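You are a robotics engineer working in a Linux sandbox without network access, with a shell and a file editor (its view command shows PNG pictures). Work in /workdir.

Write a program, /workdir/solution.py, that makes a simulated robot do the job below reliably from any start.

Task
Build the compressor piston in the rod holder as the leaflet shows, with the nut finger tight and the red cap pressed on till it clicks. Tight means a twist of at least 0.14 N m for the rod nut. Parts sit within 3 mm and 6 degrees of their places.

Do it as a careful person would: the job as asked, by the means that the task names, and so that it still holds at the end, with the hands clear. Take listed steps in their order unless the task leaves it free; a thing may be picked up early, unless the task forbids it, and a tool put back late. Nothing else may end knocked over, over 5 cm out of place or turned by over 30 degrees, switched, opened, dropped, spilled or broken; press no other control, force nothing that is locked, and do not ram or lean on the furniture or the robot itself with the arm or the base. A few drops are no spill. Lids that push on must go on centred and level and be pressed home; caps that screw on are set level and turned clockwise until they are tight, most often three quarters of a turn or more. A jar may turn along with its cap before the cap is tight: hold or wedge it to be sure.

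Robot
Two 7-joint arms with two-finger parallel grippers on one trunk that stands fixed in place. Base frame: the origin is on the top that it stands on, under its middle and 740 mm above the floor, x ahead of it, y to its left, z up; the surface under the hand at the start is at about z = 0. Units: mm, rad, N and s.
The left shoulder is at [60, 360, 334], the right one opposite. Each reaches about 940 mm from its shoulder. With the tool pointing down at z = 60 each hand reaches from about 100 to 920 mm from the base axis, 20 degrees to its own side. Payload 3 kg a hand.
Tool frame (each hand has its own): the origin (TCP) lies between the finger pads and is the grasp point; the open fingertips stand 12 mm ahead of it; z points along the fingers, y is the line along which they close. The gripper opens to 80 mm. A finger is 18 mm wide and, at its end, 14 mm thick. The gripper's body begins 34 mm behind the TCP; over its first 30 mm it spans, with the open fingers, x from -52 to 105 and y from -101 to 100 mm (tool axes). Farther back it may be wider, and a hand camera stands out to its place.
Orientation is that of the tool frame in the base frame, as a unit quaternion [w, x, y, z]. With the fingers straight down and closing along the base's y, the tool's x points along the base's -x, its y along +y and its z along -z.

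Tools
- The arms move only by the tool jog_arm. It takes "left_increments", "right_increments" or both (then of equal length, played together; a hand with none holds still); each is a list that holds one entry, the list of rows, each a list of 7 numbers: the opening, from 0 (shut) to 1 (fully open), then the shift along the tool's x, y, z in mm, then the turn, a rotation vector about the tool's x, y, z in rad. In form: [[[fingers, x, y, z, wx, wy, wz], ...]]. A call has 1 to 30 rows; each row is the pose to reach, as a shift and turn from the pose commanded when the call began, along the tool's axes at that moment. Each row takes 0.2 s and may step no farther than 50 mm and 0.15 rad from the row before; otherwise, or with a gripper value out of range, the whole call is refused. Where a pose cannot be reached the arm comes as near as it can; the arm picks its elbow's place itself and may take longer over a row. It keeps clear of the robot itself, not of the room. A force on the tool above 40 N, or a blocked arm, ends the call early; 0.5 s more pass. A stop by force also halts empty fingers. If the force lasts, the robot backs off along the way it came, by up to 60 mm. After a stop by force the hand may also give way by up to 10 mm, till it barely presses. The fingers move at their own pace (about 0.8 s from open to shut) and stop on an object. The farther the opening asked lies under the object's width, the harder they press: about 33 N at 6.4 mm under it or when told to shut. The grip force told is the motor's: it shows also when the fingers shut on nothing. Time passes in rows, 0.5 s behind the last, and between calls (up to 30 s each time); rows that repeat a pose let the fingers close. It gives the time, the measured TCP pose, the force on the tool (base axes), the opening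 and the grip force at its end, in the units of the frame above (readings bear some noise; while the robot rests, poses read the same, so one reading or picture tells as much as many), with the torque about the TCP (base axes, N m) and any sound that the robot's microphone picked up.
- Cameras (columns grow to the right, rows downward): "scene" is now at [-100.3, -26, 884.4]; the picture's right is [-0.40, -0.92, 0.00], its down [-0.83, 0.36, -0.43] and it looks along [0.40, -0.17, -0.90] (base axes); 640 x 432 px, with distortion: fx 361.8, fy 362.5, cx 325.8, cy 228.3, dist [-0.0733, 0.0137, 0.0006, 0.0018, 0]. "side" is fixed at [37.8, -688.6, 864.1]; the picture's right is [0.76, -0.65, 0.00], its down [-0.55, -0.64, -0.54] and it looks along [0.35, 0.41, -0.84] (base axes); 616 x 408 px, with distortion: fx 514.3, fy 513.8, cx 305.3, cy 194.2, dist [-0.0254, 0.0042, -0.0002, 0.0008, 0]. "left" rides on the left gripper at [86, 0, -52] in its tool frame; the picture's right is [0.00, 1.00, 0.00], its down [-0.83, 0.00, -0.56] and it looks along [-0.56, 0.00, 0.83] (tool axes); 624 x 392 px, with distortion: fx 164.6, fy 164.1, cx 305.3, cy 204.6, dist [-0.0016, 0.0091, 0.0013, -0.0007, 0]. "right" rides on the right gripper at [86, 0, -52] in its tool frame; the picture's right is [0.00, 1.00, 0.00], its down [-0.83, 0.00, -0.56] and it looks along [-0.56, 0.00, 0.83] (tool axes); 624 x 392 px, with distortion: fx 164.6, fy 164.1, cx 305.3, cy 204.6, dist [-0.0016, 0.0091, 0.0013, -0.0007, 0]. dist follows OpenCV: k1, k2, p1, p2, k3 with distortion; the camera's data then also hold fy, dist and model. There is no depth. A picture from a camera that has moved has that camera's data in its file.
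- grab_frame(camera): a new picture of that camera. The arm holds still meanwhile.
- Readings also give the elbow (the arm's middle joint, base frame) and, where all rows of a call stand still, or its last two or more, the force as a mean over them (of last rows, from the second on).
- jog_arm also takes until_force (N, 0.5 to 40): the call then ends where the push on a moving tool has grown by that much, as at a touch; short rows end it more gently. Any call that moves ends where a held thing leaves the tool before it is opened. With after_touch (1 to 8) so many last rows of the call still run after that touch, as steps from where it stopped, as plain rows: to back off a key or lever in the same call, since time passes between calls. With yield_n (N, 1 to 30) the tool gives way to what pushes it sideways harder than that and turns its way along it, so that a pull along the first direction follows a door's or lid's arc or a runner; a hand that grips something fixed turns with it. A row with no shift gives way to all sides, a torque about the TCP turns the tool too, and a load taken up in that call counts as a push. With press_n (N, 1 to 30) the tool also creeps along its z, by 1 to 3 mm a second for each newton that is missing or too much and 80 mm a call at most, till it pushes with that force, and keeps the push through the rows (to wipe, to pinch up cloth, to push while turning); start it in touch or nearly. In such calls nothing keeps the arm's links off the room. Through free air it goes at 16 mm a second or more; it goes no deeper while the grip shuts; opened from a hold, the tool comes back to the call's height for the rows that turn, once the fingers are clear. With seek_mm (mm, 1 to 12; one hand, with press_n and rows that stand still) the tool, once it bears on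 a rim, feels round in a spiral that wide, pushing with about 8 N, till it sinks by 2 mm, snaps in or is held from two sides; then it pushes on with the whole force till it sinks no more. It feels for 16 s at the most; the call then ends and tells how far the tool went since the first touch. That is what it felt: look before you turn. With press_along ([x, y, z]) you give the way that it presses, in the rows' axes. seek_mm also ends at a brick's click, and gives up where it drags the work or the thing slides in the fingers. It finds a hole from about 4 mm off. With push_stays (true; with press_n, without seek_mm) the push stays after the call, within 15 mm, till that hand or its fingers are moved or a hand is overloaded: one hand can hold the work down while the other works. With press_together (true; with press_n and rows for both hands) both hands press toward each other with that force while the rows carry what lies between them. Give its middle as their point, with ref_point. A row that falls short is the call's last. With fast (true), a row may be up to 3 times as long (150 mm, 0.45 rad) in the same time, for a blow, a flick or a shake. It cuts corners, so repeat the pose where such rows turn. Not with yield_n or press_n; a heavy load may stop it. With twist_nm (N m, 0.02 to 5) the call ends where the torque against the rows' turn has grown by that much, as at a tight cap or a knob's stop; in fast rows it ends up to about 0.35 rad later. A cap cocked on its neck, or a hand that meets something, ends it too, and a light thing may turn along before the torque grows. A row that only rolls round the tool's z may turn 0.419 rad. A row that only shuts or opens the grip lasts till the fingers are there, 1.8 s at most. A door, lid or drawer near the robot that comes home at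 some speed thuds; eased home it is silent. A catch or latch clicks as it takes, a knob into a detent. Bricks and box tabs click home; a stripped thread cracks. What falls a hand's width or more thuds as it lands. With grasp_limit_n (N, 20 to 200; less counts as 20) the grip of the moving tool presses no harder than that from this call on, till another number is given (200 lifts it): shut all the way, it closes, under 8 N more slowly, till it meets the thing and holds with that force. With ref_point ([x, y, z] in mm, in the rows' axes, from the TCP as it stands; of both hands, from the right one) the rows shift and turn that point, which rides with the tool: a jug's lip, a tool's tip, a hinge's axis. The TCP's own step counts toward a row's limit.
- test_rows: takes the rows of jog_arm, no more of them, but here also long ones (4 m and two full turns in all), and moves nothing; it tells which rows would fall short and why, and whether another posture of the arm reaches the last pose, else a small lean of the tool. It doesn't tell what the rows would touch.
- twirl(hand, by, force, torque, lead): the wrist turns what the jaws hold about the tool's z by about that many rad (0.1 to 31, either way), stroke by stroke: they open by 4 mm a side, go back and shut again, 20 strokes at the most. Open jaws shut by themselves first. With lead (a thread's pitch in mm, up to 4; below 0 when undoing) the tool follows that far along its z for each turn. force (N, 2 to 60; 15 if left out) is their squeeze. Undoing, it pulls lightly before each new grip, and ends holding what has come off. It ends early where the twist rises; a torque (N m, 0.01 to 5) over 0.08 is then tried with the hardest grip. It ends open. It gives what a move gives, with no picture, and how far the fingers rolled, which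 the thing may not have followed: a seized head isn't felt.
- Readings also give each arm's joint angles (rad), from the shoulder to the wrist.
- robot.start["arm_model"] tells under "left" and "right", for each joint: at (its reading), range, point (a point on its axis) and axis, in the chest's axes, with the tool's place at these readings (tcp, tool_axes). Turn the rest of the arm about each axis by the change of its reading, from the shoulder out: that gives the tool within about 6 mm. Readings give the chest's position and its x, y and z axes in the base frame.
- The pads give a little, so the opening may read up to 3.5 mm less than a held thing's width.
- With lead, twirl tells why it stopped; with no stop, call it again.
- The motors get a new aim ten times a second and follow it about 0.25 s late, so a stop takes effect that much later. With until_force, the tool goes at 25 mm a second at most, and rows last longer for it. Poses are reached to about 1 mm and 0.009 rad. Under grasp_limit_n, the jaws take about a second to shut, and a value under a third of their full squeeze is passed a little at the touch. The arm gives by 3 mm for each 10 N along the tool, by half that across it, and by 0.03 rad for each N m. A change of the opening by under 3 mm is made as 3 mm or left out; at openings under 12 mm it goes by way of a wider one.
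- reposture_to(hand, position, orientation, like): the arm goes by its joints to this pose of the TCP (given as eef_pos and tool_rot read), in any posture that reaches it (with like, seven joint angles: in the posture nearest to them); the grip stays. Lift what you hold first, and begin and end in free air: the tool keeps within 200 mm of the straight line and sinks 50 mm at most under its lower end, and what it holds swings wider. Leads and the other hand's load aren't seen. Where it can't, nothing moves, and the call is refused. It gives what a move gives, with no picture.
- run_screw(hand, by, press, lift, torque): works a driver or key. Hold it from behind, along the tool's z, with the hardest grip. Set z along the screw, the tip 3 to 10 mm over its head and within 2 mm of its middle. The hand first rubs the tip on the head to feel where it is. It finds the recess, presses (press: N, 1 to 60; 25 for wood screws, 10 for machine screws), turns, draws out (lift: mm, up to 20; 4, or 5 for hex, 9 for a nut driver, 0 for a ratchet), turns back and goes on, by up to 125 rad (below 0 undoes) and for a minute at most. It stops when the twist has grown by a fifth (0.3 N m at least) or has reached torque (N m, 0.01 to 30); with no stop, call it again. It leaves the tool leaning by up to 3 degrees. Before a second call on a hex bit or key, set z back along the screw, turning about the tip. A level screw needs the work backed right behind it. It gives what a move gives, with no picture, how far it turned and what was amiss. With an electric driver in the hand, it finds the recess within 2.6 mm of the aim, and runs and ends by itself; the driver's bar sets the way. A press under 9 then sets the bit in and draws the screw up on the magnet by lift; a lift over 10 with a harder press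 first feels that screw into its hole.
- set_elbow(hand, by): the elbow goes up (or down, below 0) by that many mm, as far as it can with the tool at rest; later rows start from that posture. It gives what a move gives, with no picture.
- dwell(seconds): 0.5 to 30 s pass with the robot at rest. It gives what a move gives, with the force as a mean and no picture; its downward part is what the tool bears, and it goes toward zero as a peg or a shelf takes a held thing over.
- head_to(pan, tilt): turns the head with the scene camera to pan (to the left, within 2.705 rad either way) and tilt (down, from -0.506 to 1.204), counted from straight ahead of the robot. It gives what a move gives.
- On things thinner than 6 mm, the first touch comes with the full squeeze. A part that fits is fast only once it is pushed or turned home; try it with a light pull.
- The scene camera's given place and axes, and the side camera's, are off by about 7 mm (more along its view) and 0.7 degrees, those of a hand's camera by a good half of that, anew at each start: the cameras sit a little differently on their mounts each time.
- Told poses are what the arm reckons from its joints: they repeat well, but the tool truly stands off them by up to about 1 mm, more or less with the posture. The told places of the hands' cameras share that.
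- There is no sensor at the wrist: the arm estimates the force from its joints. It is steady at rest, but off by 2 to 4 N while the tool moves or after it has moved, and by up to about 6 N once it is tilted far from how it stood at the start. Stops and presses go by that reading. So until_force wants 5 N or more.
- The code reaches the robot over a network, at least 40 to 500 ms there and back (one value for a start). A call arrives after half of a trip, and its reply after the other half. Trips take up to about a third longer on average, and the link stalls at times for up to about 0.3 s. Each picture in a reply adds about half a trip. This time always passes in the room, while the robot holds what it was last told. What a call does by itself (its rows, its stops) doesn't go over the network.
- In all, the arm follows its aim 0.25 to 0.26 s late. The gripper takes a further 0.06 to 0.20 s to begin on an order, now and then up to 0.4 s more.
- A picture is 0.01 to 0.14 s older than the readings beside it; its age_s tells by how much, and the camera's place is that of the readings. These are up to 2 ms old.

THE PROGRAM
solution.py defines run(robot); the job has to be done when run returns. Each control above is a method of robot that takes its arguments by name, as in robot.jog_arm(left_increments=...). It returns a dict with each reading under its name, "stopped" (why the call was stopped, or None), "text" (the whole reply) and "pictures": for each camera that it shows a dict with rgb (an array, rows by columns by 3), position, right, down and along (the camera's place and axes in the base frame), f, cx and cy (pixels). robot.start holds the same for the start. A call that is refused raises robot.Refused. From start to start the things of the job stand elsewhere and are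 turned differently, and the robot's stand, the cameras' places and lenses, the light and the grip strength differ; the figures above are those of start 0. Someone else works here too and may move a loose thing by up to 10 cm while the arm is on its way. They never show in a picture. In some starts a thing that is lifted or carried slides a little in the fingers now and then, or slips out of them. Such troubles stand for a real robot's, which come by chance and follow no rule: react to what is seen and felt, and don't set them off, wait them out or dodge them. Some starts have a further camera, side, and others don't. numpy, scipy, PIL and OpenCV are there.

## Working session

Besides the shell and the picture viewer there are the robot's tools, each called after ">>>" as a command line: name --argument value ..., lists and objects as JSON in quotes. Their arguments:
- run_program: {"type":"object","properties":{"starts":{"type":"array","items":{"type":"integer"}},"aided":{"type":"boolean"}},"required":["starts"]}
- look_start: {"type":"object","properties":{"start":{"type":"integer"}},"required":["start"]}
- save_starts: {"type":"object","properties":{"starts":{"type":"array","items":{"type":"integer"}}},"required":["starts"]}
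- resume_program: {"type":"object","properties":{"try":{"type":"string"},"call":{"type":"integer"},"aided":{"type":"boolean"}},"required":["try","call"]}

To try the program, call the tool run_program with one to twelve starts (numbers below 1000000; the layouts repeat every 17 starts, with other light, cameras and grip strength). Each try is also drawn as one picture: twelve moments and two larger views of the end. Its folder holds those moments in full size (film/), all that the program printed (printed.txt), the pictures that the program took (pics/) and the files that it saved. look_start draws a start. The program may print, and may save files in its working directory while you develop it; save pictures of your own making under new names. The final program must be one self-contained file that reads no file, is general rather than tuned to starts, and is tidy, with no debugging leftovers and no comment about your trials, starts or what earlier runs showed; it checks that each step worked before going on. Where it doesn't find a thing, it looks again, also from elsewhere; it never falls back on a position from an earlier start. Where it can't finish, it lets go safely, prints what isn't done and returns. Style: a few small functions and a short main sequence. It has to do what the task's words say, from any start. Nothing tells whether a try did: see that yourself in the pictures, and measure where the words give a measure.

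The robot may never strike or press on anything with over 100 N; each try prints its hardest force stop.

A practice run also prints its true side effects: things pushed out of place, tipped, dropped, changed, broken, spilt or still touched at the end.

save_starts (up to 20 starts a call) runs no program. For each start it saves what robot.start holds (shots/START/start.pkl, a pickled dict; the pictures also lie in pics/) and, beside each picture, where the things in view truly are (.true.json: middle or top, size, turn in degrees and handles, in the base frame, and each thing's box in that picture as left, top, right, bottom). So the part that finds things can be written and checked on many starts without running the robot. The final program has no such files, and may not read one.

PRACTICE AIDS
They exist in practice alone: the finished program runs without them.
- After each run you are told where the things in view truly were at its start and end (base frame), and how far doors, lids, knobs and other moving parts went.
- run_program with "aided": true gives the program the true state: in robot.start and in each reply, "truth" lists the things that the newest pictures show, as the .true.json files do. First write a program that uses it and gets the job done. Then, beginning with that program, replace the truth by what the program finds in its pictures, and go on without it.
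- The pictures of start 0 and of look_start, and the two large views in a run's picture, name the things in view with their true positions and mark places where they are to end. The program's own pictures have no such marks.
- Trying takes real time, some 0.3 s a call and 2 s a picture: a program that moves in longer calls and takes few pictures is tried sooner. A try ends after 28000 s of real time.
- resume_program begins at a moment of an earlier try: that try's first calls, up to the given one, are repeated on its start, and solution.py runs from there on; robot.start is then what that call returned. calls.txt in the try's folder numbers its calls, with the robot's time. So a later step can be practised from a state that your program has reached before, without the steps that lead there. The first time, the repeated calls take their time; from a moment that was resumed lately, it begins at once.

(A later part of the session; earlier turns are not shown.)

```bash
cd /workdir; cat dev/s2_vision.py
```

```text
# ---------------------------------------------------------------- the things

# A shape is a list of upright prisms, each solid or a hole. With 40 sides a prism is a cylinder.
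Prism = namedtuple('Prism', 'bottom top length width sides x solid', defaults=(4, 0, True))


def disc(bottom, top, diameter, x=0, solid=True):
    return Prism(bottom, top, diameter, diameter, 40, x, solid)


def plate(flange, height, step, holes=False):
    bores = [disc(0, height, size, x, False) for size, x in ((12.8, 0), (7.2, -17), (7.2, 17))]
    return [disc(0, flange, 54), disc(flange, height, step), *bores[:3 if holes else 1]]


SHAPES = {
    'holder': [Prism(0, 8.5, 109, 60), Prism(8.5, 44, 60, 52), Prism(42, 44, 20.5, 15.6, solid=False),
               Prism(10, 42, 16.5, 11.6, solid=False)],
    'rack': [Prism(0, 9.5, 164, 63.5, x=52.3), disc(9.5, 36, 32), disc(9.5, 36, 17, solid=False),
             disc(9.5, 17, 13.7, 50), disc(9.5, 17, 13.7, 80), disc(9.5, 18, 17, 112)],
    'rod': [Prism(0, 35, 16, 11), disc(35, 63, 16), disc(63, 70, 30), disc(70, 185, 12)],
    'bottom plate': plate(8, 20, 46),
    'ring carrier': plate(5, 13.5, 42),
    'band carrier': plate(5, 17, 46, True),
    'top plate': plate(10, 10, 54, True)[:1] + plate(10, 10, 54, True)[2:],
    'rider band': [disc(0, 12, 56), disc(0, 12, 47, solid=False)],
    'scraper ring': [disc(0, 8, 56), disc(0, 8, 43.5, solid=False)],
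    'sealing ring': [disc(0, 8, 56), disc(0, 8, 43.5, solid=False)],
    'dowel pin': [disc(0.8, 20.4, 5.8)],
    'washer': [disc(0, 4, 23.5), disc(0, 4, 13, solid=False)],
    'nut': [Prism(0, 12, 19, 19, 6), disc(0, 12, 12, solid=False)],
    'cap': [disc(0, 12.3, 19), disc(12.3, 14, 16.5), disc(0, 9, 12, solid=False)],
}
SYMMETRY = {'band carrier': np.pi, 'top plate': np.pi, 'nut': np.pi / 3}  # parts whose yaw matters
ONE_WAY_UP = ('rod', 'bottom plate', 'ring carrier', 'band carrier', 'cap')


def height_of(kind):
    return max(p.top for p in SHAPES[kind])


def size_of(kind):
    return max(height_of(kind), SHAPES[kind][0].length)


def assembly(members):
    """One shape from parts given as kind, x and z; what comes later in the list fills the holes of what came before."""
    return [p._replace(x=p.x + x, bottom=p.bottom + z, top=p.top + z) for kind, x, z in members for p in SHAPES[kind]]


def is_inside(shape, points):
    filled = np.zeros(points.shape[:-1], bool)
    for p in shape:
        flat = (points[..., :2] - [p.x, 0]) / [p.length / 2, p.width / 2]
        reach = (flat @ heading(np.arange(p.sides) * 2 * np.pi / p.sides)).max(-1)
        within = (reach < (0.99 if p.solid else 1.01)) & (points[..., 2] > p.bottom) & (points[..., 2] < p.top)
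        filled = filled | within if p.solid else filled & ~within
    return filled


def visible_edges(shape, eye):
    """Short pieces of the edges and outlines that can be seen from a point, in the shape's own frame."""
    pieces = []
    for p in shape:
        angles = (np.arange(p.sides + 1) - 0.5) * 2 * np.pi / p.sides
        rim = [p.x, 0] + heading(angles).T / np.cos(np.pi / p.sides) * [p.length / 2, p.width / 2]
        levels = (p.bottom, p.top) if p.solid or p.bottom == 0 else (p.top,)
        lines = [(np.r_[a, z], np.r_[b, z]) for z in levels for a, b in zip(rim, rim[1:])]
        if p.sides == 40 and p.length < 28:
            lines = lines[::2 if p.length > 9 else 4]
        if p.solid:
            bearings = np.angle((rim - eye[:2]) @ [1, 1j] / (([p.x, 0] - eye[:2]) @ [1, 1j]))
            lines += [(np.r_[c, p.bottom], np.r_[c, p.top]) for c in rim[[bearings.argmin(), bearings.argmax()]]]
        for a, b in lines:
            ends = np.linspace(a, b, int(np.linalg.norm(b - a) / 5) + 2)
            pieces += zip(ends, ends[1:])
    pieces = np.array(pieces)
    middles = pieces.mean(1, keepdims=True)
    rays = (eye - middles) / np.linalg.norm(eye - middles, axis=-1, keepdims=True)
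    return pieces[~is_inside(shape, middles + rays * np.geomspace(0.6, 150, 24)[:, None]).any(1)]


def placed(points, where):
    """Points of a shape that is at `where`: its foot's x, y and z, its yaw, and its pitch toward that yaw."""
    return points @ (turn(2, where[3]) @ turn(1, where[4])).T + where[:3]


def resting(kind, place, yaw, pitch):
    """Where a part is whose middle is over a place and whose lowest point is on the table."""
    lowest = min(z * np.cos(pitch) - p.length / 2 * abs(np.sin(pitch)) for p in SHAPES[kind] for z in p[:2])
    return np.r_[place[:2] - heading(yaw) * np.sin(pitch) * height_of(kind) / 2, -lowest, yaw, pitch]


# ---------------------------------------------------------------- seeing

def sample(image, pixels):
    """An image's values at pixels given as column + i row; zero outside it."""
    flat = pixels.reshape(len(pixels), -1)
    values = cv2.remap(image, flat.real.astype(np.float32), flat.imag.astype(np.float32), cv2.INTER_LINEAR)
    return values.reshape(pixels.shape + image.shape[2:])


def ramp(values, low, high):
    return np.clip((values - low) / (high - low), 0, 1)


def colour_masks(colours):
    """How well each pixel matches the bare table, the fixtures and each kind of part."""
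    light, warm, green = np.moveaxis(colours, -1, 0).astype(np.float32)
    usual = cv2.medianBlur(np.uint8(np.clip(128 + 100 * light, 0, 255)), 71) / np.float32(100) - 1.28
    light = light - np.clip(usual, -0.35, 0.25)
    bare = 1 - ramp(np.linalg.norm([light / 0.35, warm / 0.25, green / 0.15], axis=0), 0.45, 1)
    grey = (1 - bare) * ramp(warm, 0.6, 0.45) * ramp(np.abs(green), 0.1, 0.06)
    yellow = ramp(warm, 0.3, 0.55) * ramp(green, 0.02, 0.08)
    return dict.fromkeys(SHAPES, grey) | {
        'bare': bare, 'grey': grey, 'rod': grey * ramp(warm, 0.03, 0.2), 'nut': yellow, 'scraper ring': yellow,
        'holder': ramp(green, 0.06, 0.14) * ramp(warm, 0.45, 0.3),
        'cream': ramp(light, 0, 0.2) * ramp(warm, 0.12, 0.22) * ramp(warm, 0.75, 0.6),
        'cap': ramp(green, -0.12, -0.22),
        'rider band': ramp(warm, 0.2, 0.35) * ramp(green, 0.03, -0.02) * ramp(light, 0.2, 0),
        'sealing ring': ramp(light, -0.15, -0.4) * ramp(warm, 0.3, 0.2)}


class Picture:
    def __init__(self, data, mount):
        """`mount` is the camera's shift and turn from where it is told to be; it may be refined later."""
        self.data, self.mount = data, mount
        self.origin = np.array(data['position'], float)
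        self.axes = np.array([data['right'], data['down'], data['along']], float)
        rgb = cv2.GaussianBlur(data['rgb'].astype(np.float32), (0, 0), 0.6)
        slopes = cv2.Scharr(rgb, -1, 1, 0, scale=1 / 32) + 1j * cv2.Scharr(rgb, -1, 0, 1, scale=1 / 32)
        edges = (slopes ** 2).sum(-1)
        edges /= cv2.dilate(np.abs(edges), np.ones((3, 3))) + 15
        self.edges = np.dstack([edges.real, edges.imag])
        colours = np.log(rgb + 8) @ np.float32([[1 / 3, 1, -0.5], [1 / 3, 0, 1], [1 / 3, -1, -0.5]])
        table = colours[..., 1] < np.percentile(colours[..., 1], 40)
        self.colours = colours - np.median(colours[table], 0)  # light, warm and green, compared with the table
        self.clear = np.ones(rgb.shape[:2], np.float32)

    def seen_from(self, pose):
        """The same picture in a level frame that stands at the tool and shares its yaw."""
        other = copy(self)
        other.origin, other.axes = (self.origin - pose[:3]) @ turn(2, pose[3]), self.axes @ turn(2, pose[3])
        return other

    def only(self, kind):
        """The same picture with only those edges that border on this part's colour."""
        other = copy(self)
        other.edges = self.edges * cv2.dilate(colour_masks(self.colours)[kind], np.ones((5, 5)))[..., None]
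        return other

    def past(self, bodies):
        """An image that is one where the table can be seen past the fingers and these bodies, given by their corners."""
        clear = self.clear.copy()
        for corners in bodies:
            pixels = self.project(corners)
            cv2.fillConvexPoly(clear, cv2.convexHull(np.int32(np.c_[pixels.real, pixels.imag])), 0)
        return cv2.erode(clear, np.ones((5, 5)))[..., None].repeat(3, -1)

    def project(self, points, mount=None):
        mount = self.mount if mount is None else mount
        seen = ((points - self.origin) @ self.axes.T - mount[:3]) @ Rotation.from_rotvec(mount[3:]).as_matrix()
        spot = (seen[..., 0] + 1j * seen[..., 1]) / np.maximum(seen[..., 2], 1)
        k1, k2, p1, p2, k3 = self.data.get('dist', np.zeros(5))
        r2, skew = np.minimum(np.abs(spot) ** 2, 6), p2 + 1j * p1
        spot = spot * (1 + r2 * (k1 + r2 * (k2 + r2 * k3))) + 2 * r2 * skew + spot ** 2 * np.conj(skew)
        column = self.data['cx'] + self.data['f'] * spot.real
        return column + 1j * (self.data['cy'] + self.data.get('fy', self.data['f']) * spot.imag)

    def edges_of(self, shape, where):
        return visible_edges(shape, (self.origin - where[:3]) @ turn(2, where[3]) @ turn(1, where[4]))

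    def match(self, pieces, span):
        """Slide these edges by up to `span` pixels to where the picture shows them, then each one on its own.

        Gives the pixels found, the directions across them, their strengths, and the strengths before the own slides.
        """
        ends = self.project(pieces)
        spots, across = ends.mean(1)[:, None], 1j * np.exp(1j * np.angle(np.diff(ends)))

        def strength(pixels):
            return (sample(self.edges, pixels) @ [1, 1j] * np.conj(across) ** 2).real

        steps = np.arange(-span, span + 1)
        shifts = (steps + 1j * steps[:, None]).ravel()
        spots = spots + shifts[strength(spots + shifts).sum(0).argmax()]
        profile = strength(spots + across * np.arange(-2, 3))
        peak = (profile[:, 1:4] * [0.8, 1, 0.8]).argmax(1)
        before, top, after = (profile[np.arange(len(peak)), peak + k] for k in range(3))
        offset = peak - 1 + np.clip((after - before) / np.maximum(4 * top - 2 * before - 2 * after, 0.01), -1, 1)
        return spots[:, 0] + across[:, 0] * offset, across[:, 0], np.clip(top, 0, 1), profile[:, 2]


Fit = namedtuple('Fit', 'where share score')


def judge(pictures, shape, where, span=0):
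    """How well the pictures show a shape there: the share of its edges seen, and those seen less those missed."""
    seen = np.concatenate([p.match(placed(p.edges_of(shape, where), where), span)[3] for p in pictures]).clip(0, 1)
    return Fit(where, seen.mean(), (seen - 0.3).sum())


def fit(pictures, shape, guess, spread, span, mount_spread=np.zeros(6)):
    """Move a shape from a guess till its edges lie on those in the pictures; may also refine the camera's mount."""
    mount = pictures[0].mount
    start, spread = np.r_[guess, mount], np.r_[spread, mount_spread]
    scale, steps = np.diag(spread)[spread > 0], np.zeros((spread > 0).sum())
    where = start[:5]
    for slide in (span, min(span, 2), 0, 0):
        edges = [p.edges_of(shape, where) for p in pictures]
        found = [p.match(placed(e, where), slide) for p, e in zip(pictures, edges)]

        def misfit(steps):
            state = start + steps @ scale
            errors = [((p.project(placed(e.mean(1), state), state[5:]) - spots) / across).real * strength / 0.4
                      for p, e, (spots, across, strength, _) in zip(pictures, edges, found)]
            return np.concatenate(errors + [steps])

        steps = least_squares(misfit, steps, loss='soft_l1', xtol=1e-3).x
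        where, mount[:] = np.split(start + steps @ scale, [5])
    return judge(pictures, shape, where)


def locate(pictures, kind, guess, span):
    """Fit a level part near a guess, whatever its yaw."""
    shape, spread = SHAPES[kind], [10, 10, 0, 0.2 * (kind in SYMMETRY), 0]
    best = fit(pictures, shape, guess, spread, span)
    if kind in SYMMETRY:
        turned = [judge(pictures, shape, best.where + [0, 0, 0, a, 0]) for a in np.arange(0, SYMMETRY[kind], 0.13)]
        best = fit(pictures, shape, max(turned, key=lambda f: f.score).where, spread, 1)
    return best


def locate_rod(pictures, place):
    """Fit the rod near a place, however it may have fallen; it is so shiny that its silhouette tells more than its edges."""
    stations = [(z, 8 if z < 63 else 6) for z in range(3, 185, 7)] + [(66.5, 15)] * 3
    points = np.array([[[(0, side * (radius + out), z - 92) for side in (-1, 1)] for z, radius in stations]
                       + [[(0, 0, side * (92 + out)) for side in (-1, 1)]] * 2 for out in (-2.5, 3.5)])
    masks = [np.dstack([m['rod'], m['rod'] * (1 - m['cream'])]) for m in (colour_masks(p.colours) for p in pictures)]

    def misfit(states):
        spots = np.einsum('nij,abcj->nabci', turn(2, states[3]) @ turn(1, states[4]), points) + states[:3].T[:, None, None, None]
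        seen = np.mean([sample(mask, picture.project(spots)) for picture, mask in zip(pictures, masks)], 0)
        sunk = np.maximum(92 * np.abs(np.cos(states[4])) - states[2], 0)
        return (seen[:, 1] - seen[:, 0]).max(-2).min(-1).mean(-1) + sunk / 100

    def best(middle, spread):
        return differential_evolution(misfit, np.c_[middle - spread, middle + spread], popsize=40, maxiter=120, tol=0.002, seed=0,
                                      polish=False, vectorized=True, updating='deferred')

    rough = [best(np.r_[place, 45, yaw, np.pi / 2], np.r_[70, 70, 35, 0.4, 0.85]) for yaw in np.arange(8) * np.pi / 4]
    rough.sort(key=lambda result: result.fun)
    result = min((best(result.x, np.r_[20, 20, 8, 0.08, 0.15]) for result in rough[:2]), key=lambda result: result.fun)
    return Fit(np.r_[placed(np.array([0, 0, -92]), result.x), result.x[3:]], -result.fun, -result.fun)


def dark_streaks(picture):
    """How much darker each pixel is than its surroundings; the holder's own edges are left out."""
    brush = cv2.getStructuringElement(cv2.MORPH_ELLIPSE, (15, 15))
    darker = cv2.morphologyEx(picture.colours[..., 0].copy(), cv2.MORPH_BLACKHAT, brush)
    return ramp(cv2.GaussianBlur(darker, (0, 0), 1.3), 0.08, 0.35) * (1 - colour_masks(picture.colours)['holder'])


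def streak_scores(picture, streaks, ends):
    """How well a picture's dark streaks match pins with these ends, and whether those are in view."""
    pixels = picture.project(ends)
    middle, along = pixels.mean(1, keepdims=True), np.diff(pixels)
    mm = np.exp(1j * np.angle(along)) * picture.data['f'] / ((ends[:, :1] - picture.origin) @ picture.axes[2])
    core = np.where(np.abs(along / mm) < 12, along + 2 * mm, 0.84 * along)
    inside = sample(streaks, middle + core * np.linspace(-0.5, 0.5, 4))
    outside = sample(streaks, middle + along * [-0.5, 0.5, -0.3, -0.3, 0.3, 0.3] + 7 * mm * [-1, 1, 1j, -1j, 1j, -1j])
    return inside.min(1) - np.sort(outside)[:, -2:].mean(1), sample(picture.clear, pixels).min(1)


def locate_pin(pictures, place):
    """Find a pin as a short dark streak in a wide area round a place: standing or lying, on the table or on a fixture."""
    streaks, shape, fits = [dark_streaks(picture) for picture in pictures], SHAPES['dowel pin'], []
    shifts = np.pad(np.mgrid[-60:61, -60:61].reshape(2, -1).T, ((0, 0), (0, 3)))
    for z in (0, 5, 10):
        best = []
        for yaw, pitch in [(0, 0)] + [(yaw, np.pi / 2) for yaw in np.arange(16) * np.pi / 16]:
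            where = resting('dowel pin', place, yaw, pitch) + [0, 0, z, 0, 0]
            ends = shifts[:, None, :3] + placed(np.array([(0, 0, shape[0].bottom), (0, 0, shape[0].top)]), where)
            scores, seen = np.swapaxes([streak_scores(*pair, ends) for pair in zip(pictures, streaks)], 0, 1)
            score = (scores * seen).sum(0) / np.maximum(seen.sum(0), 2.3)
            best.append((score.max(), where + shifts[score.argmax()]))
        score, where = max(best, key=lambda pair: pair[0])
        found = fit(pictures, shape, where, [1, 1, 0, 0.1, 0], 1)
        fits.append(found._replace(share=np.sqrt(max(score * found.share, 0))))
    return max(fits, key=lambda f: f.share)


def locate_stray(pictures, kind, place):
    """Fit a part near a place, however it may have come to rest; level stances are the likelier ones."""
    if kind == 'rod':
        return locate_rod(pictures, place)
    if kind == 'dowel pin':
        return locate_pin(pictures, place)
    pictures, shape, fits = [picture.only(kind) for picture in pictures], SHAPES[kind], []
    span = 10 + int(size_of(kind) / 5)
    for step in range(11 if kind in ONE_WAY_UP else 6):
        pitch, level = step * np.pi / 10, step % 5 == 0
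        guesses = [resting(kind, place, yaw, pitch) for yaw in np.arange(0, 2 * np.pi, 0.3)]
        guess = max(guesses, key=lambda where: judge(pictures[:2], shape, where, span).score)
        found = fit(pictures, shape, guess, [20, 20, 8, 0.3, 0.2 * (not level)], span)
        if level or abs(wrap(found.where[4], np.pi)) > 0.13:
            fits.append((found.score * (1 + 0.1 * level), found))
    where = max(fits, key=lambda pair: pair[0])[1].where
    on_table = resting(kind, place, *where[3:])[2]
    where[2] = on_table if where[2] < on_table + 3.5 else where[2]
    return fit(pictures, shape, where, [3, 3, 0, 0.05, 0], 2)


class Plan:
    """The table from above, blended from several pictures, in cells of 2 mm; what the bodies hide is left out."""

    def __init__(self, pictures, middle, bodies=()):
        self.grid = np.stack(np.meshgrid(np.arange(0, 680, 2), middle + np.arange(-620, 620, 2), 6, indexing='ij'), -1)[:, :, 0]
        total, weights = 0, 1e-9
        for picture in pictures:
            pixels = picture.project(self.grid)
            weight = sample(picture.past(bodies), pixels)
            weight /= 1 + (np.linalg.norm(self.grid[..., :2] - picture.origin[:2], axis=-1, keepdims=True) / 100) ** 4
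            total, weights = total + weight * sample(picture.colours, pixels), weights + weight
        self.colours = total / weights
        self.masks = colour_masks(self.colours)

    def score(self, mask, inside, outside):
        """For each cell, how well the mask fills one footprint round it and bare table another."""
        filled, bare = (cv2.filter2D(self.masks[name], -1, np.float32(kernel / kernel.sum()), borderType=cv2.BORDER_CONSTANT)
                        for name, kernel in ((mask, inside), ('bare', outside)))
        return filled * bare

    def peaks(self, score, least):
        peaks = (score == cv2.dilate(score, np.ones((17, 17)))) & (score > least)
        return [self.grid[i, j, :2] for i, j in np.argwhere(peaks)[np.argsort(-score[peaks])]]

    def rounds(self, mask, hole, radius):
        """The places of all round things of this colour and size, best first."""
        r = np.hypot(*np.mgrid[-50:51:2, -50:51:2])
        return self.peaks(self.score(mask, (r >= hole) & (r <= radius), (r < hole - 8) * 3 | (np.abs(r - radius - 10) < 5)), 0.7)

    def changes(self, earlier, kind):
        """The places at which something of this part's colour has turned up since an earlier plan, best first."""
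        near = np.ones((3, 3))
        beyond = np.maximum(self.colours - cv2.dilate(earlier.colours, near), cv2.erode(earlier.colours, near) - self.colours)
        changed = ramp((beyond / [0.35, 0.25, 0.15]).max(-1), 0.25, 0.7) * self.masks[kind]
        return self.peaks(cv2.GaussianBlur(changed, (0, 0), min(size_of(kind) / 5, 16)), 0.03)

    def oblong(self, mask, length, width, yaws, open_behind=False):
        """The best place and yaw for a rectangle of this colour, and its score."""
        reach, best = int(length / 4 + 20), (0, None)
        cells = np.moveaxis(np.mgrid[-reach:reach + 1, -reach:reach + 1], 0, -1) * 2.0
        for yaw in yaws:
            along, across = np.moveaxis(cells @ turn(2, yaw)[:2, :2], -1, 0)
            beyond = np.maximum(np.abs(along) - length / 2, np.abs(across) - width / 2)
            score = self.score(mask, beyond < 0, (beyond > 2) & (beyond < 16) & (across < (0 if open_behind else width)))
            if score.max() > best[0]:
                best = score.max(), np.r_[self.grid.reshape(-1, 3)[score.argmax(), :2], 0, yaw, 0]
        return best


def plate_face(pictures, place):
    """Whether a plate has dowel holes, how light it is, and its place and yaw."""
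    angles = np.arange(36) * np.pi / 18
    circle = np.c_[heading(angles).T, np.zeros(36)]
    middles = np.r_[place, 14] + np.c_[np.mgrid[-13:14, -13:14].reshape(2, -1).T, np.zeros(27 * 27)]
    holes, lights = [], []
    for picture in pictures:
        pixels = picture.project(np.r_[place, 14] + 45 * circle)
        if sample(np.ones_like(picture.colours), pixels).min() == 1:
            bore = middles[sample(picture.colours, picture.project(middles[:, None] + 4 * circle))[..., 0].mean(1).argmin()]
            light = sample(picture.colours, picture.project(bore + 17 * circle))[:, 0]
            holes.append(np.median(light) - np.maximum(light[:18], light[18:]))
            lights.append(np.median(light))
    holes = np.max(holes + [np.zeros(18)], 0)
    return holes.max() > 0.16, np.mean(lights or [1]), np.r_[place, 0, angles[holes.argmax()], 0]
```

>>> run_program --starts '[1000,1001,1002,1003,1004,1005,1006,1007,1008,1009,1010,1011]'

```text
start 1000: the program ran to its end; ended at 1210 s after 554 calls; force stops 0; side effects: none; picture: runs/055_start1000/film.png
truly, at the start (base frame, mm): piston rod middle [488.0, 76.0, 103.0], turned -94.0 degrees; bottom plate middle [231.0, -169.0, 10.0], turned -68.0 degrees; rider band middle [222.0, -479.0, 6.0], turned -120.0 degrees; ring carrier middle [243.0, -68.0, 7.0], turned -101.0 degrees; scraper ring middle [397.0, -393.0, 4.0], turned -106.0 degrees; ring carrier middle [136.0, -66.0, 7.0], turned -80.0 degrees; sealing ring middle [192.0, -260.0, 4.0], turned -71.0 degrees; ring carrier middle [212.0, 50.0, 7.0], turned -59.0 degrees; sealing ring middle [300.0, -370.0, 4.0], turned -69.0 degrees; band carrier middle [338.0, 9.0, 9.0], turned -60.0 degrees; rider band middle [396.0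, -490.0, 6.0], turned -99.0 degrees; dowel pin middle [485.0, 26.0, 21.0], turned -94.0 degrees; dowel pin middle [483.0, -4.0, 21.0], turned -94.0 degrees; top plate middle [306.0, 146.0, 5.0], turned -109.0 degrees; rod washer middle [481.0, -36.0, 20.0], turned -94.0 degrees; rod nut middle [294.0, -225.0, 6.0], turned -84.0 degrees
truly, at the end (base frame, mm): piston rod middle [360.0, -180.0, 103.0], turned -91.0 degrees; bottom plate middle [360.0, -180.0, 90.0], turned -116.0 degrees; rider band middle [360.0, -180.0, 151.0], turned -48.0 degrees; ring carrier middle [360.0, -180.0, 107.0], turned -118.0 degrees; scraper ring middle [360.0, -180.0, 109.0], turned -4.0 degrees; ring carrier middle [360.0, -180.0, 120.0], turned -83.0 degrees; sealing ring middle [360.0, -180.0, 136.0], turned -89.0 degrees; ring carrier middle [360.0, -180.0, 133.0], turned -77.0 degrees; sealing ring middle [360.0, -180.0, 122.0], turned -57.0 degrees; band carrier middle [360.0, -180.0, 149.0], turned -93.0 degrees; rider band middle [360.0, -180.0, 94.0], turned 3.0 degrees; top plate middle [360.0, -180.0, 162.0], turned 87.0 degrees; rod washer middle [360.0, -180.0, 169.0], turned -114.0 degrees; rod nut middle [360.0, -180.0, 177.0], turned -160.0 degrees; thread cap middle [360.0, -180.0, 193.0], turned 3.0 degrees; leaflet middle [548.0, -380.0, 133.0], turned -91.0 degrees
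nut: it is not where it was
The piston is built.

start 1001: the program ran to its end; ended at 1041 s after 514 calls; force stops 0; side effects: none; picture: runs/055_start1001/film.png
truly, at the start (base frame, mm): piston rod middle [494.0, 346.0, 103.0], turned -85.0 degrees; bottom plate middle [401.0, 328.0, 10.0], turned -80.0 degrees; rider band middle [164.0, -68.0, 6.0], turned -117.0 degrees; ring carrier middle [212.0, 251.0, 7.0], turned -61.0 degrees; scraper ring middle [430.0, -3.0, 4.0], turned -65.0 degrees; ring carrier middle [238.0, 412.0, 7.0], turned -54.0 degrees; sealing ring middle [205.0, 160.0, 4.0], turned -75.0 degrees; ring carrier middle [222.0, 556.0, 7.0], turned -85.0 degrees; sealing ring middle [176.0, 36.0, 4.0], turned -107.0 degrees; band carrier middle [431.0, 452.0, 9.0], turned -122.0 degrees; rider band middle [274.0, -97.0, 6.0], turned -98.0 degrees; dowel pin middle [499.0, 296.0, 21.0], turned -85.0 degrees; dowel pin middle [502.0, 266.0, 21.0], turned -85.0 degrees; top plate middle [338.0, 511.0, 5.0], turned -118.0 degrees; rod washer middle [505.0, 234.0, 20.0], turned -85.0 degrees; rod nut middle [363.0, 75.0, 6.0], turned -99.0 degrees
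truly, at the end (base frame, mm): piston rod middle [360.0, 220.0, 103.0], turned -90.0 degrees; bottom plate middle [360.0, 220.0, 90.0], turned 160.0 degrees; rider band middle [360.0, 219.0, 151.0], turned -102.0 degrees; ring carrier middle [360.0, 220.0, 120.0], turned -1.0 degrees; scraper ring middle [360.0, 220.0, 109.0], turned 41.0 degrees; ring carrier middle [360.0, 220.0, 133.0], turned -84.0 degrees; sealing ring middle [360.0, 219.0, 122.0], turned -30.0 degrees; ring carrier middle [360.0, 220.0, 107.0], turned -160.0 degrees; sealing ring middle [360.0, 220.0, 136.0], turned -62.0 degrees; band carrier middle [360.0, 220.0, 149.0], turned -90.0 degrees; rider band middle [360.0, 220.0, 94.0], turned -83.0 degrees; dowel pin middle [360.0, 203.0, 155.0], turned 125.0 degrees; dowel pin middle [360.0, 236.0, 155.0], turned -70.0 degrees; top plate middle [360.0, 220.0, 162.0], turned -90.0 degrees; rod washer middle [360.0, 220.0, 169.0], turned -136.0 degrees; rod nut middle [360.0, 220.0, 177.0], turned -131.0 degrees
The piston is built.

start 1002: the program ran to its end; ended at 1236 s after 505 calls; force stops 0; side effects: none; picture: runs/055_start1002/film.png
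truly, at the start (base frame, mm): piston rod middle [513.0, 340.0, 103.0], turned -99.0 degrees; bottom plate middle [368.0, 343.0, 10.0], turned -70.0 degrees; rider band middle [145.0, -30.0, 6.0], turned -65.0 degrees; ring carrier middle [226.0, 244.0, 7.0], turned -105.0 degrees; scraper ring middle [389.0, 12.0, 4.0], turned -97.0 degrees; ring carrier middle [276.0, 393.0, 7.0], turned -121.0 degrees; sealing ring middle [263.0, 97.0, 4.0], turned -61.0 degrees; ring carrier middle [118.0, 463.0, 7.0], turned -93.0 degrees; sealing ring middle [176.0, 92.0, 4.0], turned -85.0 degrees; band carrier middle [405.0, 427.0, 9.0], turned -97.0 degrees; rider band middle [337.0, -96.0, 6.0], turned -107.0 degrees; dowel pin middle [505.0, 290.0, 21.0], turned -99.0 degrees; dowel pin middle [501.0, 261.0, 21.0], turned -99.0 degrees; top plate middle [330.0, 538.0, 5.0], turned -80.0 degrees; rod washer middle [495.0, 229.0, 20.0], turned -99.0 degrees; rod nut middle [305.0, 167.0, 6.0], turned -79.0 degrees
truly, at the end (base frame, mm): piston rod middle [360.0, 220.0, 103.0], turned -90.0 degrees; bottom plate middle [360.0, 220.0, 90.0], turned -100.0 degrees; rider band middle [361.0, 220.0, 151.0], turned -41.0 degrees; ring carrier middle [360.0, 220.0, 107.0], turned -31.0 degrees; scraper ring middle [360.0, 220.0, 109.0], turned -8.0 degrees; ring carrier middle [360.0, 220.0, 120.0], turned -152.0 degrees; sealing ring middle [360.0, 220.0, 122.0], turned -32.0 degrees; ring carrier middle [360.0, 220.0, 133.0], turned -139.0 degrees; sealing ring middle [360.0, 220.0, 136.0], turned -41.0 degrees; band carrier middle [360.0, 220.0, 149.0], turned -90.0 degrees; rider band middle [360.0, 220.0, 94.0], turned -33.0 degrees; dowel pin middle [360.0, 204.0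, 155.0], turned 127.0 degrees; dowel pin middle [360.0, 237.0, 155.0], turned -84.0 degrees; top plate middle [360.0, 220.0, 162.0], turned -90.0 degrees; rod washer middle [360.0, 220.0, 169.0], turned -163.0 degrees; rod nut middle [360.0, 220.0, 177.0], turned 3.0 degrees
The piston is built.

start 1003: the program ran to its end; ended at 1185 s after 516 calls; force stops 0; side effects: none; picture: runs/055_start1003/film.png
truly, at the start (base frame, mm): piston rod middle [528.0, 51.0, 103.0], turned -88.0 degrees; bottom plate middle [250.0, -138.0, 10.0], turned -68.0 degrees; rider band middle [255.0, -507.0, 6.0], turned -111.0 degrees; ring carrier middle [222.0, -47.0, 7.0], turned -96.0 degrees; scraper ring middle [389.0, -435.0, 4.0], turned -71.0 degrees; ring carrier middle [178.0, 35.0, 7.0], turned -78.0 degrees; sealing ring middle [179.0, -260.0, 4.0], turned -81.0 degrees; ring carrier middle [282.0, 39.0, 7.0], turned -114.0 degrees; sealing ring middle [213.0, -360.0, 4.0], turned -95.0 degrees; band carrier middle [369.0, 21.0, 9.0], turned -79.0 degrees; rider band middle [390.0, -526.0, 6.0], turned -98.0 degrees; dowel pin middle [529.0, 1.0, 21.0], turned -88.0 degrees; dowel pin middle [531.0, -29.0, 21.0], turned -88.0 degrees; top plate middle [336.0, 162.0, 5.0], turned -111.0 degrees; rod washer middle [532.0, -61.0, 20.0], turned -88.0 degrees; rod nut middle [269.0, -215.0, 6.0], turned -104.0 degrees
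truly, at the end (base frame, mm): piston rod middle [360.0, -180.0, 103.0], turned -90.0 degrees; bottom plate middle [360.0, -180.0, 90.0], turned -100.0 degrees; rider band middle [360.0, -180.0, 94.0], turned -37.0 degrees; ring carrier middle [360.0, -180.0, 107.0], turned -97.0 degrees; scraper ring middle [359.0, -180.0, 109.0], turned -131.0 degrees; ring carrier middle [360.0, -180.0, 133.0], turned -124.0 degrees; sealing ring middle [360.0, -180.0, 122.0], turned -82.0 degrees; ring carrier middle [360.0, -180.0, 120.0], turned -175.0 degrees; sealing ring middle [360.0, -180.0, 136.0], turned -96.0 degrees; band carrier middle [359.0, -180.0, 149.0], turned -91.0 degrees; rider band middle [360.0, -180.0, 151.0], turned 36.0 degrees; dowel pin middle [359.0, -197.0, 155.0], turned -41.0 degrees; dowel pin middle [360.0, -164.0, 155.0], turned 104.0 degrees; top plate middle [359.0, -180.0, 162.0], turned 89.0 degrees; rod washer middle [359.0, -180.0, 169.0], turned -105.0 degrees; rod nut middle [360.0, -180.0, 177.0], turned -166.0 degrees
bottom plate: it is not where it was
The piston is built.

start 1004: the program ran to its end; ended at 1319 s after 586 calls; force stops 0; side effects: none; picture: runs/055_start1004/film.png
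truly, at the start (base frame, mm): piston rod middle [481.0, 404.0, 103.0], turned -61.0 degrees; bottom plate middle [251.0, 248.0, 10.0], turned -88.0 degrees; rider band middle [142.0, -72.0, 6.0], turned -95.0 degrees; ring carrier middle [291.0, 350.0, 7.0], turned -61.0 degrees; scraper ring middle [406.0, 19.0, 4.0], turned -87.0 degrees; ring carrier middle [303.0, 433.0, 7.0], turned -93.0 degrees; sealing ring middle [203.0, 141.0, 4.0], turned -66.0 degrees; ring carrier middle [212.0, 501.0, 7.0], turned -78.0 degrees; sealing ring middle [231.0, 21.0, 4.0], turned -83.0 degrees; band carrier middle [384.0, 335.0, 9.0], turned -99.0 degrees; rider band middle [350.0, -76.0, 6.0], turned -99.0 degrees; dowel pin middle [505.0, 360.0, 21.0], turned -61.0 degrees; dowel pin middle [519.0, 334.0, 21.0], turned -61.0 degrees; top plate middle [306.0, 511.0, 5.0], turned -95.0 degrees; rod washer middle [534.0, 306.0, 20.0], turned -61.0 degrees; rod nut middle [357.0, 138.0, 6.0], turned -88.0 degrees
truly, at the end (base frame, mm): piston rod middle [360.0, 220.0, 103.0], turned -89.0 degrees; bottom plate middle [360.0, 220.0, 90.0], turned 23.0 degrees; rider band middle [360.0, 220.0, 151.0], turned -51.0 degrees; ring carrier middle [360.0, 220.0, 107.0], turned -93.0 degrees; scraper ring middle [360.0, 220.0, 109.0], turned 3.0 degrees; ring carrier middle [360.0, 220.0, 120.0], turned -137.0 degrees; sealing ring middle [361.0, 220.0, 122.0], turned -34.0 degrees; ring carrier middle [360.0, 220.0, 133.0], turned -138.0 degrees; sealing ring middle [360.0, 220.0, 136.0], turned -51.0 degrees; band carrier middle [360.0, 220.0, 149.0], turned 91.0 degrees; rider band middle [360.0, 220.0, 94.0], turned -69.0 degrees; dowel pin middle [360.0, 203.0, 155.0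], turned 124.0 degrees; dowel pin middle [360.0, 236.0, 155.0], turned -121.0 degrees; top plate middle [360.0, 220.0, 162.0], turned -89.0 degrees; rod washer middle [360.0, 220.0, 169.0], turned 148.0 degrees; rod nut middle [360.0, 220.0, 177.0], turned -105.0 degrees
bottom plate: the arm stopped: stopped in row 5 (left hand): the held thing left the tool; the commanded pose is now the measured one
sealing ring: it is not where it was
dowel pin: the arm stopped: stopped in row 5 (left hand): the held thing left the tool; the commanded pose is now the measured one
The piston is built.

start 1005: the program ran to its end; ended at 2843 s after 1774 calls; force stops 0; side effects: none; picture: runs/055_start1005/film.png
truly, at the start (base frame, mm): piston rod middle [523.0, 451.0, 103.0], turned -66.0 degrees; bottom plate middle [380.0, 328.0, 10.0], turned -102.0 degrees; rider band middle [206.0, -77.0, 6.0], turned -112.0 degrees; ring carrier middle [241.0, 226.0, 7.0], turned -102.0 degrees; scraper ring middle [326.0, -24.0, 4.0], turned -79.0 degrees; ring carrier middle [176.0, 441.0, 7.0], turned -83.0 degrees; sealing ring middle [284.0, 139.0, 4.0], turned -86.0 degrees; ring carrier middle [222.0, 529.0, 7.0], turned -73.0 degrees; sealing ring middle [153.0, 35.0, 4.0], turned -103.0 degrees; band carrier middle [358.0, 406.0, 9.0], turned -82.0 degrees; rider band middle [354.0, -129.0, 6.0], turned -109.0 degrees; dowel pin middle [543.0, 405.0, 21.0], turned -66.0 degrees; dowel pin middle [555.0, 378.0, 21.0], turned -66.0 degrees; top plate middle [337.0, 564.0, 5.0], turned -111.0 degrees; rod washer middle [569.0, 348.0, 20.0], turned -66.0 degrees; rod nut middle [344.0, 64.0, 6.0], turned -81.0 degrees
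truly, at the end (base frame, mm): piston rod middle [360.0, 220.0, 103.0], turned -90.0 degrees; bottom plate middle [360.0, 220.0, 90.0], turned 138.0 degrees; rider band middle [360.0, 220.0, 94.0], turned -111.0 degrees; ring carrier middle [360.0, 220.0, 107.0], turned -56.0 degrees; scraper ring middle [360.0, 220.0, 109.0], turned -34.0 degrees; ring carrier middle [360.0, 220.0, 134.0], turned 172.0 degrees; sealing ring middle [360.0, 220.0, 123.0], turned -55.0 degrees; ring carrier middle [360.0, 220.0, 120.0], turned -178.0 degrees; sealing ring middle [360.0, 220.0, 136.0], turned -103.0 degrees; band carrier middle [360.0, 220.0, 149.0], turned -89.0 degrees; rider band middle [360.0, 220.0, 151.0], turned -97.0 degrees; top plate middle [360.0, 220.0, 162.0], turned 89.0 degrees; rod washer middle [460.0, 201.0, 20.0], turned -71.0 degrees; rod nut middle [344.0, 64.0, 6.0], turned -81.0 degrees; thread cap middle [357.0, 111.0, 7.0], turned -58.0 degrees; setting block middle [450.0, 260.0, 18.0], turned -81.0 degrees
bottom plate: the hand met something on its way down
dowel pin: it is not where it was
dowel pin: the hand met something on its way down
dowel pin: it is not where it was
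dowel pin: it is not where it was
dowel pin: it is not where it was
washer: it is not where it was
washer: it is not where it was
washer: it is not where it was
washer: it is not where it was
washer: it is not where it was
washer: it is not where it was
washer: it is not where it was
washer: it is not where it was
washer: it is not where it was
washer: it is not where it was
washer: it is not where it was
washer: it is not where it was
washer: it is not where it was
washer: it is not where it was
washer: it is not where it was
washer: it is not where it was
washer: it is not where it was
washer: it is not where it was
washer: it is not where it was
washer: it is not where it was
Stopped: the washer could not be seated. Not built in: washer, nut, cap.

start 1006: the program ran to its end; ended at 1026 s after 506 calls; force stops 0; side effects: none; picture: runs/055_start1006/film.png
truly, at the start (base frame, mm): piston rod middle [573.0, 342.0, 103.0], turned -112.0 degrees; bottom plate middle [429.0, 334.0, 10.0], turned -94.0 degrees; rider band middle [176.0, -87.0, 6.0], turned -86.0 degrees; ring carrier middle [213.0, 223.0, 7.0], turned -100.0 degrees; scraper ring middle [355.0, 27.0, 4.0], turned -103.0 degrees; ring carrier middle [278.0, 309.0, 7.0], turned -56.0 degrees; sealing ring middle [207.0, 143.0, 4.0], turned -79.0 degrees; ring carrier middle [202.0, 545.0, 7.0], turned -105.0 degrees; sealing ring middle [211.0, 11.0, 4.0], turned -109.0 degrees; band carrier middle [350.0, 423.0, 9.0], turned -116.0 degrees; rider band middle [259.0, -76.0, 6.0], turned -86.0 degrees; dowel pin middle [554.0, 296.0, 21.0], turned -112.0 degrees; dowel pin middle [543.0, 268.0, 21.0], turned -112.0 degrees; top plate middle [463.0, 513.0, 5.0],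 turned -80.0 degrees; rod washer middle [531.0, 238.0, 20.0], turned -112.0 degrees; rod nut middle [393.0, 136.0, 6.0], turned -87.0 degrees
truly, at the end (base frame, mm): piston rod middle [360.0, 220.0, 103.0], turned -90.0 degrees; bottom plate middle [360.0, 220.0, 90.0], turned -139.0 degrees; rider band middle [360.0, 220.0, 151.0], turned -71.0 degrees; ring carrier middle [360.0, 220.0, 120.0], turned -154.0 degrees; scraper ring middle [360.0, 220.0, 109.0], turned -88.0 degrees; ring carrier middle [360.0, 220.0, 107.0], turned -117.0 degrees; sealing ring middle [360.0, 220.0, 122.0], turned -49.0 degrees; ring carrier middle [360.0, 220.0, 133.0], turned -180.0 degrees; sealing ring middle [360.0, 220.0, 136.0], turned -109.0 degrees; band carrier middle [360.0, 220.0, 149.0], turned -89.0 degrees; rider band middle [360.0, 221.0, 94.0], turned -86.0 degrees; dowel pin middle [361.0, 204.0, 155.0], turned 66.0 degrees; dowel pin middle [360.0, 237.0, 155.0], turned -122.0 degrees; top plate middle [360.0, 220.0, 162.0], turned -87.0 degrees; rod washer middle [360.0, 220.0, 169.0], turned -161.0 degrees; rod nut middle [360.0, 220.0, 177.0], turned -88.0 degrees
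ring carrier: it is not where it was
The piston is built.

start 1007: the program ran to its end; ended at 1185 s after 542 calls; force stops 0; side effects: none; picture: runs/055_start1007/film.png
truly, at the start (base frame, mm): piston rod middle [505.0, 419.0, 103.0], turned -102.0 degrees; bottom plate middle [381.0, 336.0, 10.0], turned -83.0 degrees; rider band middle [259.0, -97.0, 6.0], turned -91.0 degrees; ring carrier middle [289.0, 313.0, 7.0], turned -95.0 degrees; scraper ring middle [396.0, 20.0, 4.0], turned -100.0 degrees; ring carrier middle [245.0, 399.0, 7.0], turned -95.0 degrees; sealing ring middle [201.0, 202.0, 4.0], turned -64.0 degrees; ring carrier middle [182.0, 544.0, 7.0], turned -114.0 degrees; sealing ring middle [211.0, 30.0, 4.0], turned -124.0 degrees; band carrier middle [400.0, 453.0, 9.0], turned -88.0 degrees; rider band middle [368.0, -97.0, 6.0], turned -88.0 degrees; dowel pin middle [494.0, 370.0, 21.0], turned -102.0 degrees; dowel pin middle [488.0, 341.0, 21.0], turned -102.0 degrees; top plate middle [298.0, 500.0, 5.0], turned -121.0 degrees; rod washer middle [481.0, 310.0, 20.0], turned -102.0 degrees; rod nut middle [330.0, 117.0, 6.0], turned -101.0 degrees
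truly, at the end (base frame, mm): piston rod middle [360.0, 220.0, 103.0], turned -91.0 degrees; bottom plate middle [360.0, 220.0, 90.0], turned -130.0 degrees; rider band middle [360.0, 220.0, 151.0], turned -95.0 degrees; ring carrier middle [360.0, 220.0, 107.0], turned 173.0 degrees; scraper ring middle [360.0, 220.0, 109.0], turned -12.0 degrees; ring carrier middle [360.0, 220.0, 133.0], turned -127.0 degrees; sealing ring middle [360.0, 220.0, 122.0], turned -6.0 degrees; ring carrier middle [360.0, 220.0, 120.0], turned 169.0 degrees; sealing ring middle [360.0, 220.0, 136.0], turned -97.0 degrees; band carrier middle [360.0, 220.0, 149.0], turned -92.0 degrees; rider band middle [360.0, 220.0, 94.0], turned 15.0 degrees; dowel pin middle [359.0, 204.0, 155.0], turned 61.0 degrees; dowel pin middle [360.0, 236.0, 155.0], turned -135.0 degrees; top plate middle [360.0, 220.0, 162.0], turned -92.0 degrees; rod washer middle [360.0, 220.0, 169.0], turned -156.0 degrees; rod nut middle [360.0, 220.0, 177.0], turned -87.0 degrees
washer: the arm stopped: stopped in row 5 (left hand): the held thing left the tool; the commanded pose is now the measured one
The piston is built.

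start 1008: the program ran to its end; ended at 1114 s after 491 calls; force stops 0; side effects: none; picture: runs/055_start1008/film.png
truly, at the start (base frame, mm): piston rod middle [518.0, 31.0, 103.0], turned -98.0 degrees; bottom plate middle [218.0, -186.0, 10.0], turned -116.0 degrees; rider band middle [234.0, -510.0, 6.0], turned -72.0 degrees; ring carrier middle [186.0, -47.0, 7.0], turned -87.0 degrees; scraper ring middle [335.0, -392.0, 4.0], turned -62.0 degrees; ring carrier middle [248.0, 27.0, 7.0], turned -96.0 degrees; sealing ring middle [215.0, -302.0, 4.0], turned -79.0 degrees; ring carrier middle [213.0, 122.0, 7.0], turned -97.0 degrees; sealing ring middle [213.0, -426.0, 4.0], turned -96.0 degrees; band carrier middle [324.0, 33.0, 9.0], turned -100.0 degrees; rider band middle [414.0, -497.0, 6.0], turned -123.0 degrees; dowel pin middle [512.0, -19.0, 21.0], turned -98.0 degrees; dowel pin middle [508.0, -48.0, 21.0], turned -98.0 degrees; top plate middle [407.0, 136.0, 5.0], turned -114.0 degrees; rod washer middle [504.0, -80.0, 20.0], turned -98.0 degrees; rod nut middle [388.0, -272.0, 6.0], turned -89.0 degrees
truly, at the end (base frame, mm): piston rod middle [360.0, -180.0, 103.0], turned -90.0 degrees; bottom plate middle [360.0, -180.0, 90.0], turned -161.0 degrees; rider band middle [360.0, -180.0, 151.0], turned -13.0 degrees; ring carrier middle [360.0, -180.0, 107.0], turned -88.0 degrees; scraper ring middle [360.0, -180.0, 109.0], turned -63.0 degrees; ring carrier middle [360.0, -180.0, 120.0], turned -112.0 degrees; sealing ring middle [360.0, -180.0, 122.0], turned -65.0 degrees; ring carrier middle [360.0, -180.0, 133.0], turned -113.0 degrees; sealing ring middle [360.0, -180.0, 136.0], turned -51.0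 degrees; band carrier middle [360.0, -180.0, 149.0], turned -90.0 degrees; rider band middle [360.0, -180.0, 94.0], turned 27.0 degrees; dowel pin middle [360.0, -163.0, 155.0], turned 110.0 degrees; top plate middle [360.0, -180.0, 162.0], turned 90.0 degrees; rod washer middle [359.0, -180.0, 169.0], turned -116.0 degrees; rod nut middle [360.0, -180.0, 177.0], turned -13.0 degrees; thread cap middle [360.0, -180.0, 193.0], turned -52.0 degrees
The piston is built.

start 1009: the program ran to its end; ended at 1029 s after 469 calls; force stops 0; side effects: none; picture: runs/055_start1009/film.png
truly, at the start (base frame, mm): piston rod middle [450.0, 479.0, 103.0], turned -103.0 degrees; bottom plate middle [320.0, 329.0, 10.0], turned -75.0 degrees; rider band middle [160.0, -48.0, 6.0], turned -95.0 degrees; ring carrier middle [228.0, 220.0, 7.0], turned -105.0 degrees; scraper ring middle [343.0, 42.0, 4.0], turned -80.0 degrees; ring carrier middle [232.0, 378.0, 7.0], turned -83.0 degrees; sealing ring middle [234.0, 94.0, 4.0], turned -104.0 degrees; ring carrier middle [232.0, 568.0, 7.0], turned -123.0 degrees; sealing ring middle [260.0, 9.0, 4.0], turned -85.0 degrees; band carrier middle [314.0, 410.0, 9.0], turned -86.0 degrees; rider band middle [302.0, -78.0, 6.0], turned -64.0 degrees; dowel pin middle [438.0, 431.0, 21.0], turned -103.0 degrees; dowel pin middle [431.0, 402.0, 21.0], turned -103.0 degrees; top plate middle [326.0, 505.0, 5.0], turned -97.0 degrees; rod washer middle [424.0, 370.0, 20.0], turned -103.0 degrees; rod nut middle [387.0, 125.0, 6.0], turned -90.0 degrees
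truly, at the end (base frame, mm): piston rod middle [360.0, 220.0, 103.0], turned -90.0 degrees; bottom plate middle [360.0, 220.0, 90.0], turned -120.0 degrees; rider band middle [360.0, 220.0, 151.0], turned -67.0 degrees; ring carrier middle [360.0, 220.0, 107.0], turned -30.0 degrees; scraper ring middle [360.0, 220.0, 109.0], turned 9.0 degrees; ring carrier middle [360.0, 220.0, 133.0], turned -99.0 degrees; sealing ring middle [360.0, 221.0, 122.0], turned -90.0 degrees; ring carrier middle [360.0, 220.0, 120.0], turned -169.0 degrees; sealing ring middle [360.0, 220.0, 136.0], turned -56.0 degrees; band carrier middle [360.0, 220.0, 149.0], turned -89.0 degrees; rider band middle [360.0, 220.0, 94.0], turned -65.0 degrees; dowel pin middle [360.0, 204.0, 155.0], turned 77.0 degrees; dowel pin middle [359.0, 236.0, 155.0], turned 78.0 degrees; top plate middle [360.0, 220.0, 162.0], turned -90.0 degrees; rod washer middle [360.0, 220.0, 169.0], turned -148.0 degrees; rod nut middle [360.0, 220.0, 177.0], turned -28.0 degrees
The piston is built.

start 1010: the program ran to its end; ended at 1154 s after 496 calls; force stops 0; side effects: none; picture: runs/055_start1010/film.png
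truly, at the start (base frame, mm): piston rod middle [490.0, 357.0, 103.0], turned -108.0 degrees; bottom plate middle [347.0, 352.0, 10.0], turned -89.0 degrees; rider band middle [200.0, -101.0, 6.0], turned -67.0 degrees; ring carrier middle [169.0, 271.0, 7.0], turned -53.0 degrees; scraper ring middle [366.0, 12.0, 4.0], turned -85.0 degrees; ring carrier middle [187.0, 366.0, 7.0], turned -128.0 degrees; sealing ring middle [183.0, 170.0, 4.0], turned -60.0 degrees; ring carrier middle [178.0, 483.0, 7.0], turned -108.0 degrees; sealing ring middle [271.0, 18.0, 4.0], turned -86.0 degrees; band carrier middle [415.0, 469.0, 9.0], turned -77.0 degrees; rider band middle [329.0, -85.0, 6.0], turned -96.0 degrees; dowel pin middle [474.0, 309.0, 21.0], turned -108.0 degrees; dowel pin middle [465.0, 281.0, 21.0], turned -108.0 degrees; top plate middle [343.0, 561.0, 5.0], turned -93.0 degrees; rod washer middle [455.0, 250.0, 20.0], turned -108.0 degrees; rod nut middle [268.0, 156.0, 6.0], turned -55.0 degrees
truly, at the end (base frame, mm): piston rod middle [360.0, 220.0, 103.0], turned -89.0 degrees; bottom plate middle [360.0, 220.0, 90.0], turned -120.0 degrees; rider band middle [360.0, 219.0, 151.0], turned -55.0 degrees; ring carrier middle [360.0, 220.0, 107.0], turned -39.0 degrees; scraper ring middle [360.0, 220.0, 109.0], turned 4.0 degrees; ring carrier middle [360.0, 220.0, 120.0], turned -114.0 degrees; sealing ring middle [360.0, 219.0, 122.0], turned -31.0 degrees; ring carrier middle [360.0, 220.0, 133.0], turned -169.0 degrees; sealing ring middle [360.0, 220.0, 136.0], turned -73.0 degrees; band carrier middle [360.0, 220.0, 149.0], turned -91.0 degrees; rider band middle [360.0, 220.0, 94.0], turned -81.0 degrees; dowel pin middle [360.0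, 203.0, 155.0], turned -64.0 degrees; dowel pin middle [360.0, 236.0, 155.0], turned -78.0 degrees; top plate middle [360.0, 220.0, 162.0], turned -91.0 degrees; rod washer middle [360.0, 220.0, 169.0], turned 174.0 degrees; rod nut middle [360.0, 220.0, 177.0], turned -26.0 degrees
The piston is built.

start 1011: the program ran to its end; ended at 980 s after 468 calls; force stops 0; side effects: none; picture: runs/055_start1011/film.png
truly, at the start (base frame, mm): piston rod middle [474.0, 389.0, 103.0], turned -96.0 degrees; bottom plate middle [257.0, 240.0, 10.0], turned -112.0 degrees; rider band middle [151.0, -23.0, 6.0], turned -105.0 degrees; ring carrier middle [178.0, 219.0, 7.0], turned -93.0 degrees; scraper ring middle [368.0, -7.0, 4.0], turned -109.0 degrees; ring carrier middle [222.0, 389.0, 7.0], turned -112.0 degrees; sealing ring middle [180.0, 107.0, 4.0], turned -98.0 degrees; ring carrier middle [125.0, 466.0, 7.0], turned -103.0 degrees; sealing ring middle [260.0, 23.0, 4.0], turned -67.0 degrees; band carrier middle [319.0, 382.0, 9.0], turned -64.0 degrees; rider band middle [259.0, -103.0, 6.0], turned -67.0 degrees; dowel pin middle [470.0, 339.0, 21.0], turned -96.0 degrees; dowel pin middle [467.0, 309.0, 21.0], turned -96.0 degrees; top plate middle [390.0, 506.0, 5.0], turned -59.0 degrees; rod washer middle [464.0, 277.0, 20.0], turned -96.0 degrees; rod nut middle [260.0, 116.0, 6.0], turned -118.0 degrees
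truly, at the end (base frame, mm): piston rod middle [360.0, 220.0, 103.0], turned -90.0 degrees; bottom plate middle [360.0, 220.0, 90.0], turned -23.0 degrees; rider band middle [360.0, 220.0, 94.0], turned -91.0 degrees; ring carrier middle [360.0, 220.0, 107.0], turned -65.0 degrees; scraper ring middle [360.0, 220.0, 109.0], turned -36.0 degrees; ring carrier middle [360.0, 220.0, 120.0], turned -158.0 degrees; sealing ring middle [359.0, 220.0, 122.0], turned -55.0 degrees; ring carrier middle [359.0, 220.0, 133.0], turned -150.0 degrees; sealing ring middle [359.0, 220.0, 136.0], turned -83.0 degrees; band carrier middle [360.0, 220.0, 149.0], turned -91.0 degrees; rider band middle [359.0, 220.0, 151.0], turned -39.0 degrees; dowel pin middle [359.0, 204.0, 155.0], turned -53.0 degrees; dowel pin middle [360.0, 236.0, 155.0], turned -79.0 degrees; top plate middle [360.0, 220.0, 162.0], turned -91.0 degrees; rod washer middle [359.0, 220.0, 169.0], turned -158.0 degrees; rod nut middle [360.0, 220.0, 177.0], turned -82.0 degrees
The piston is built.
```

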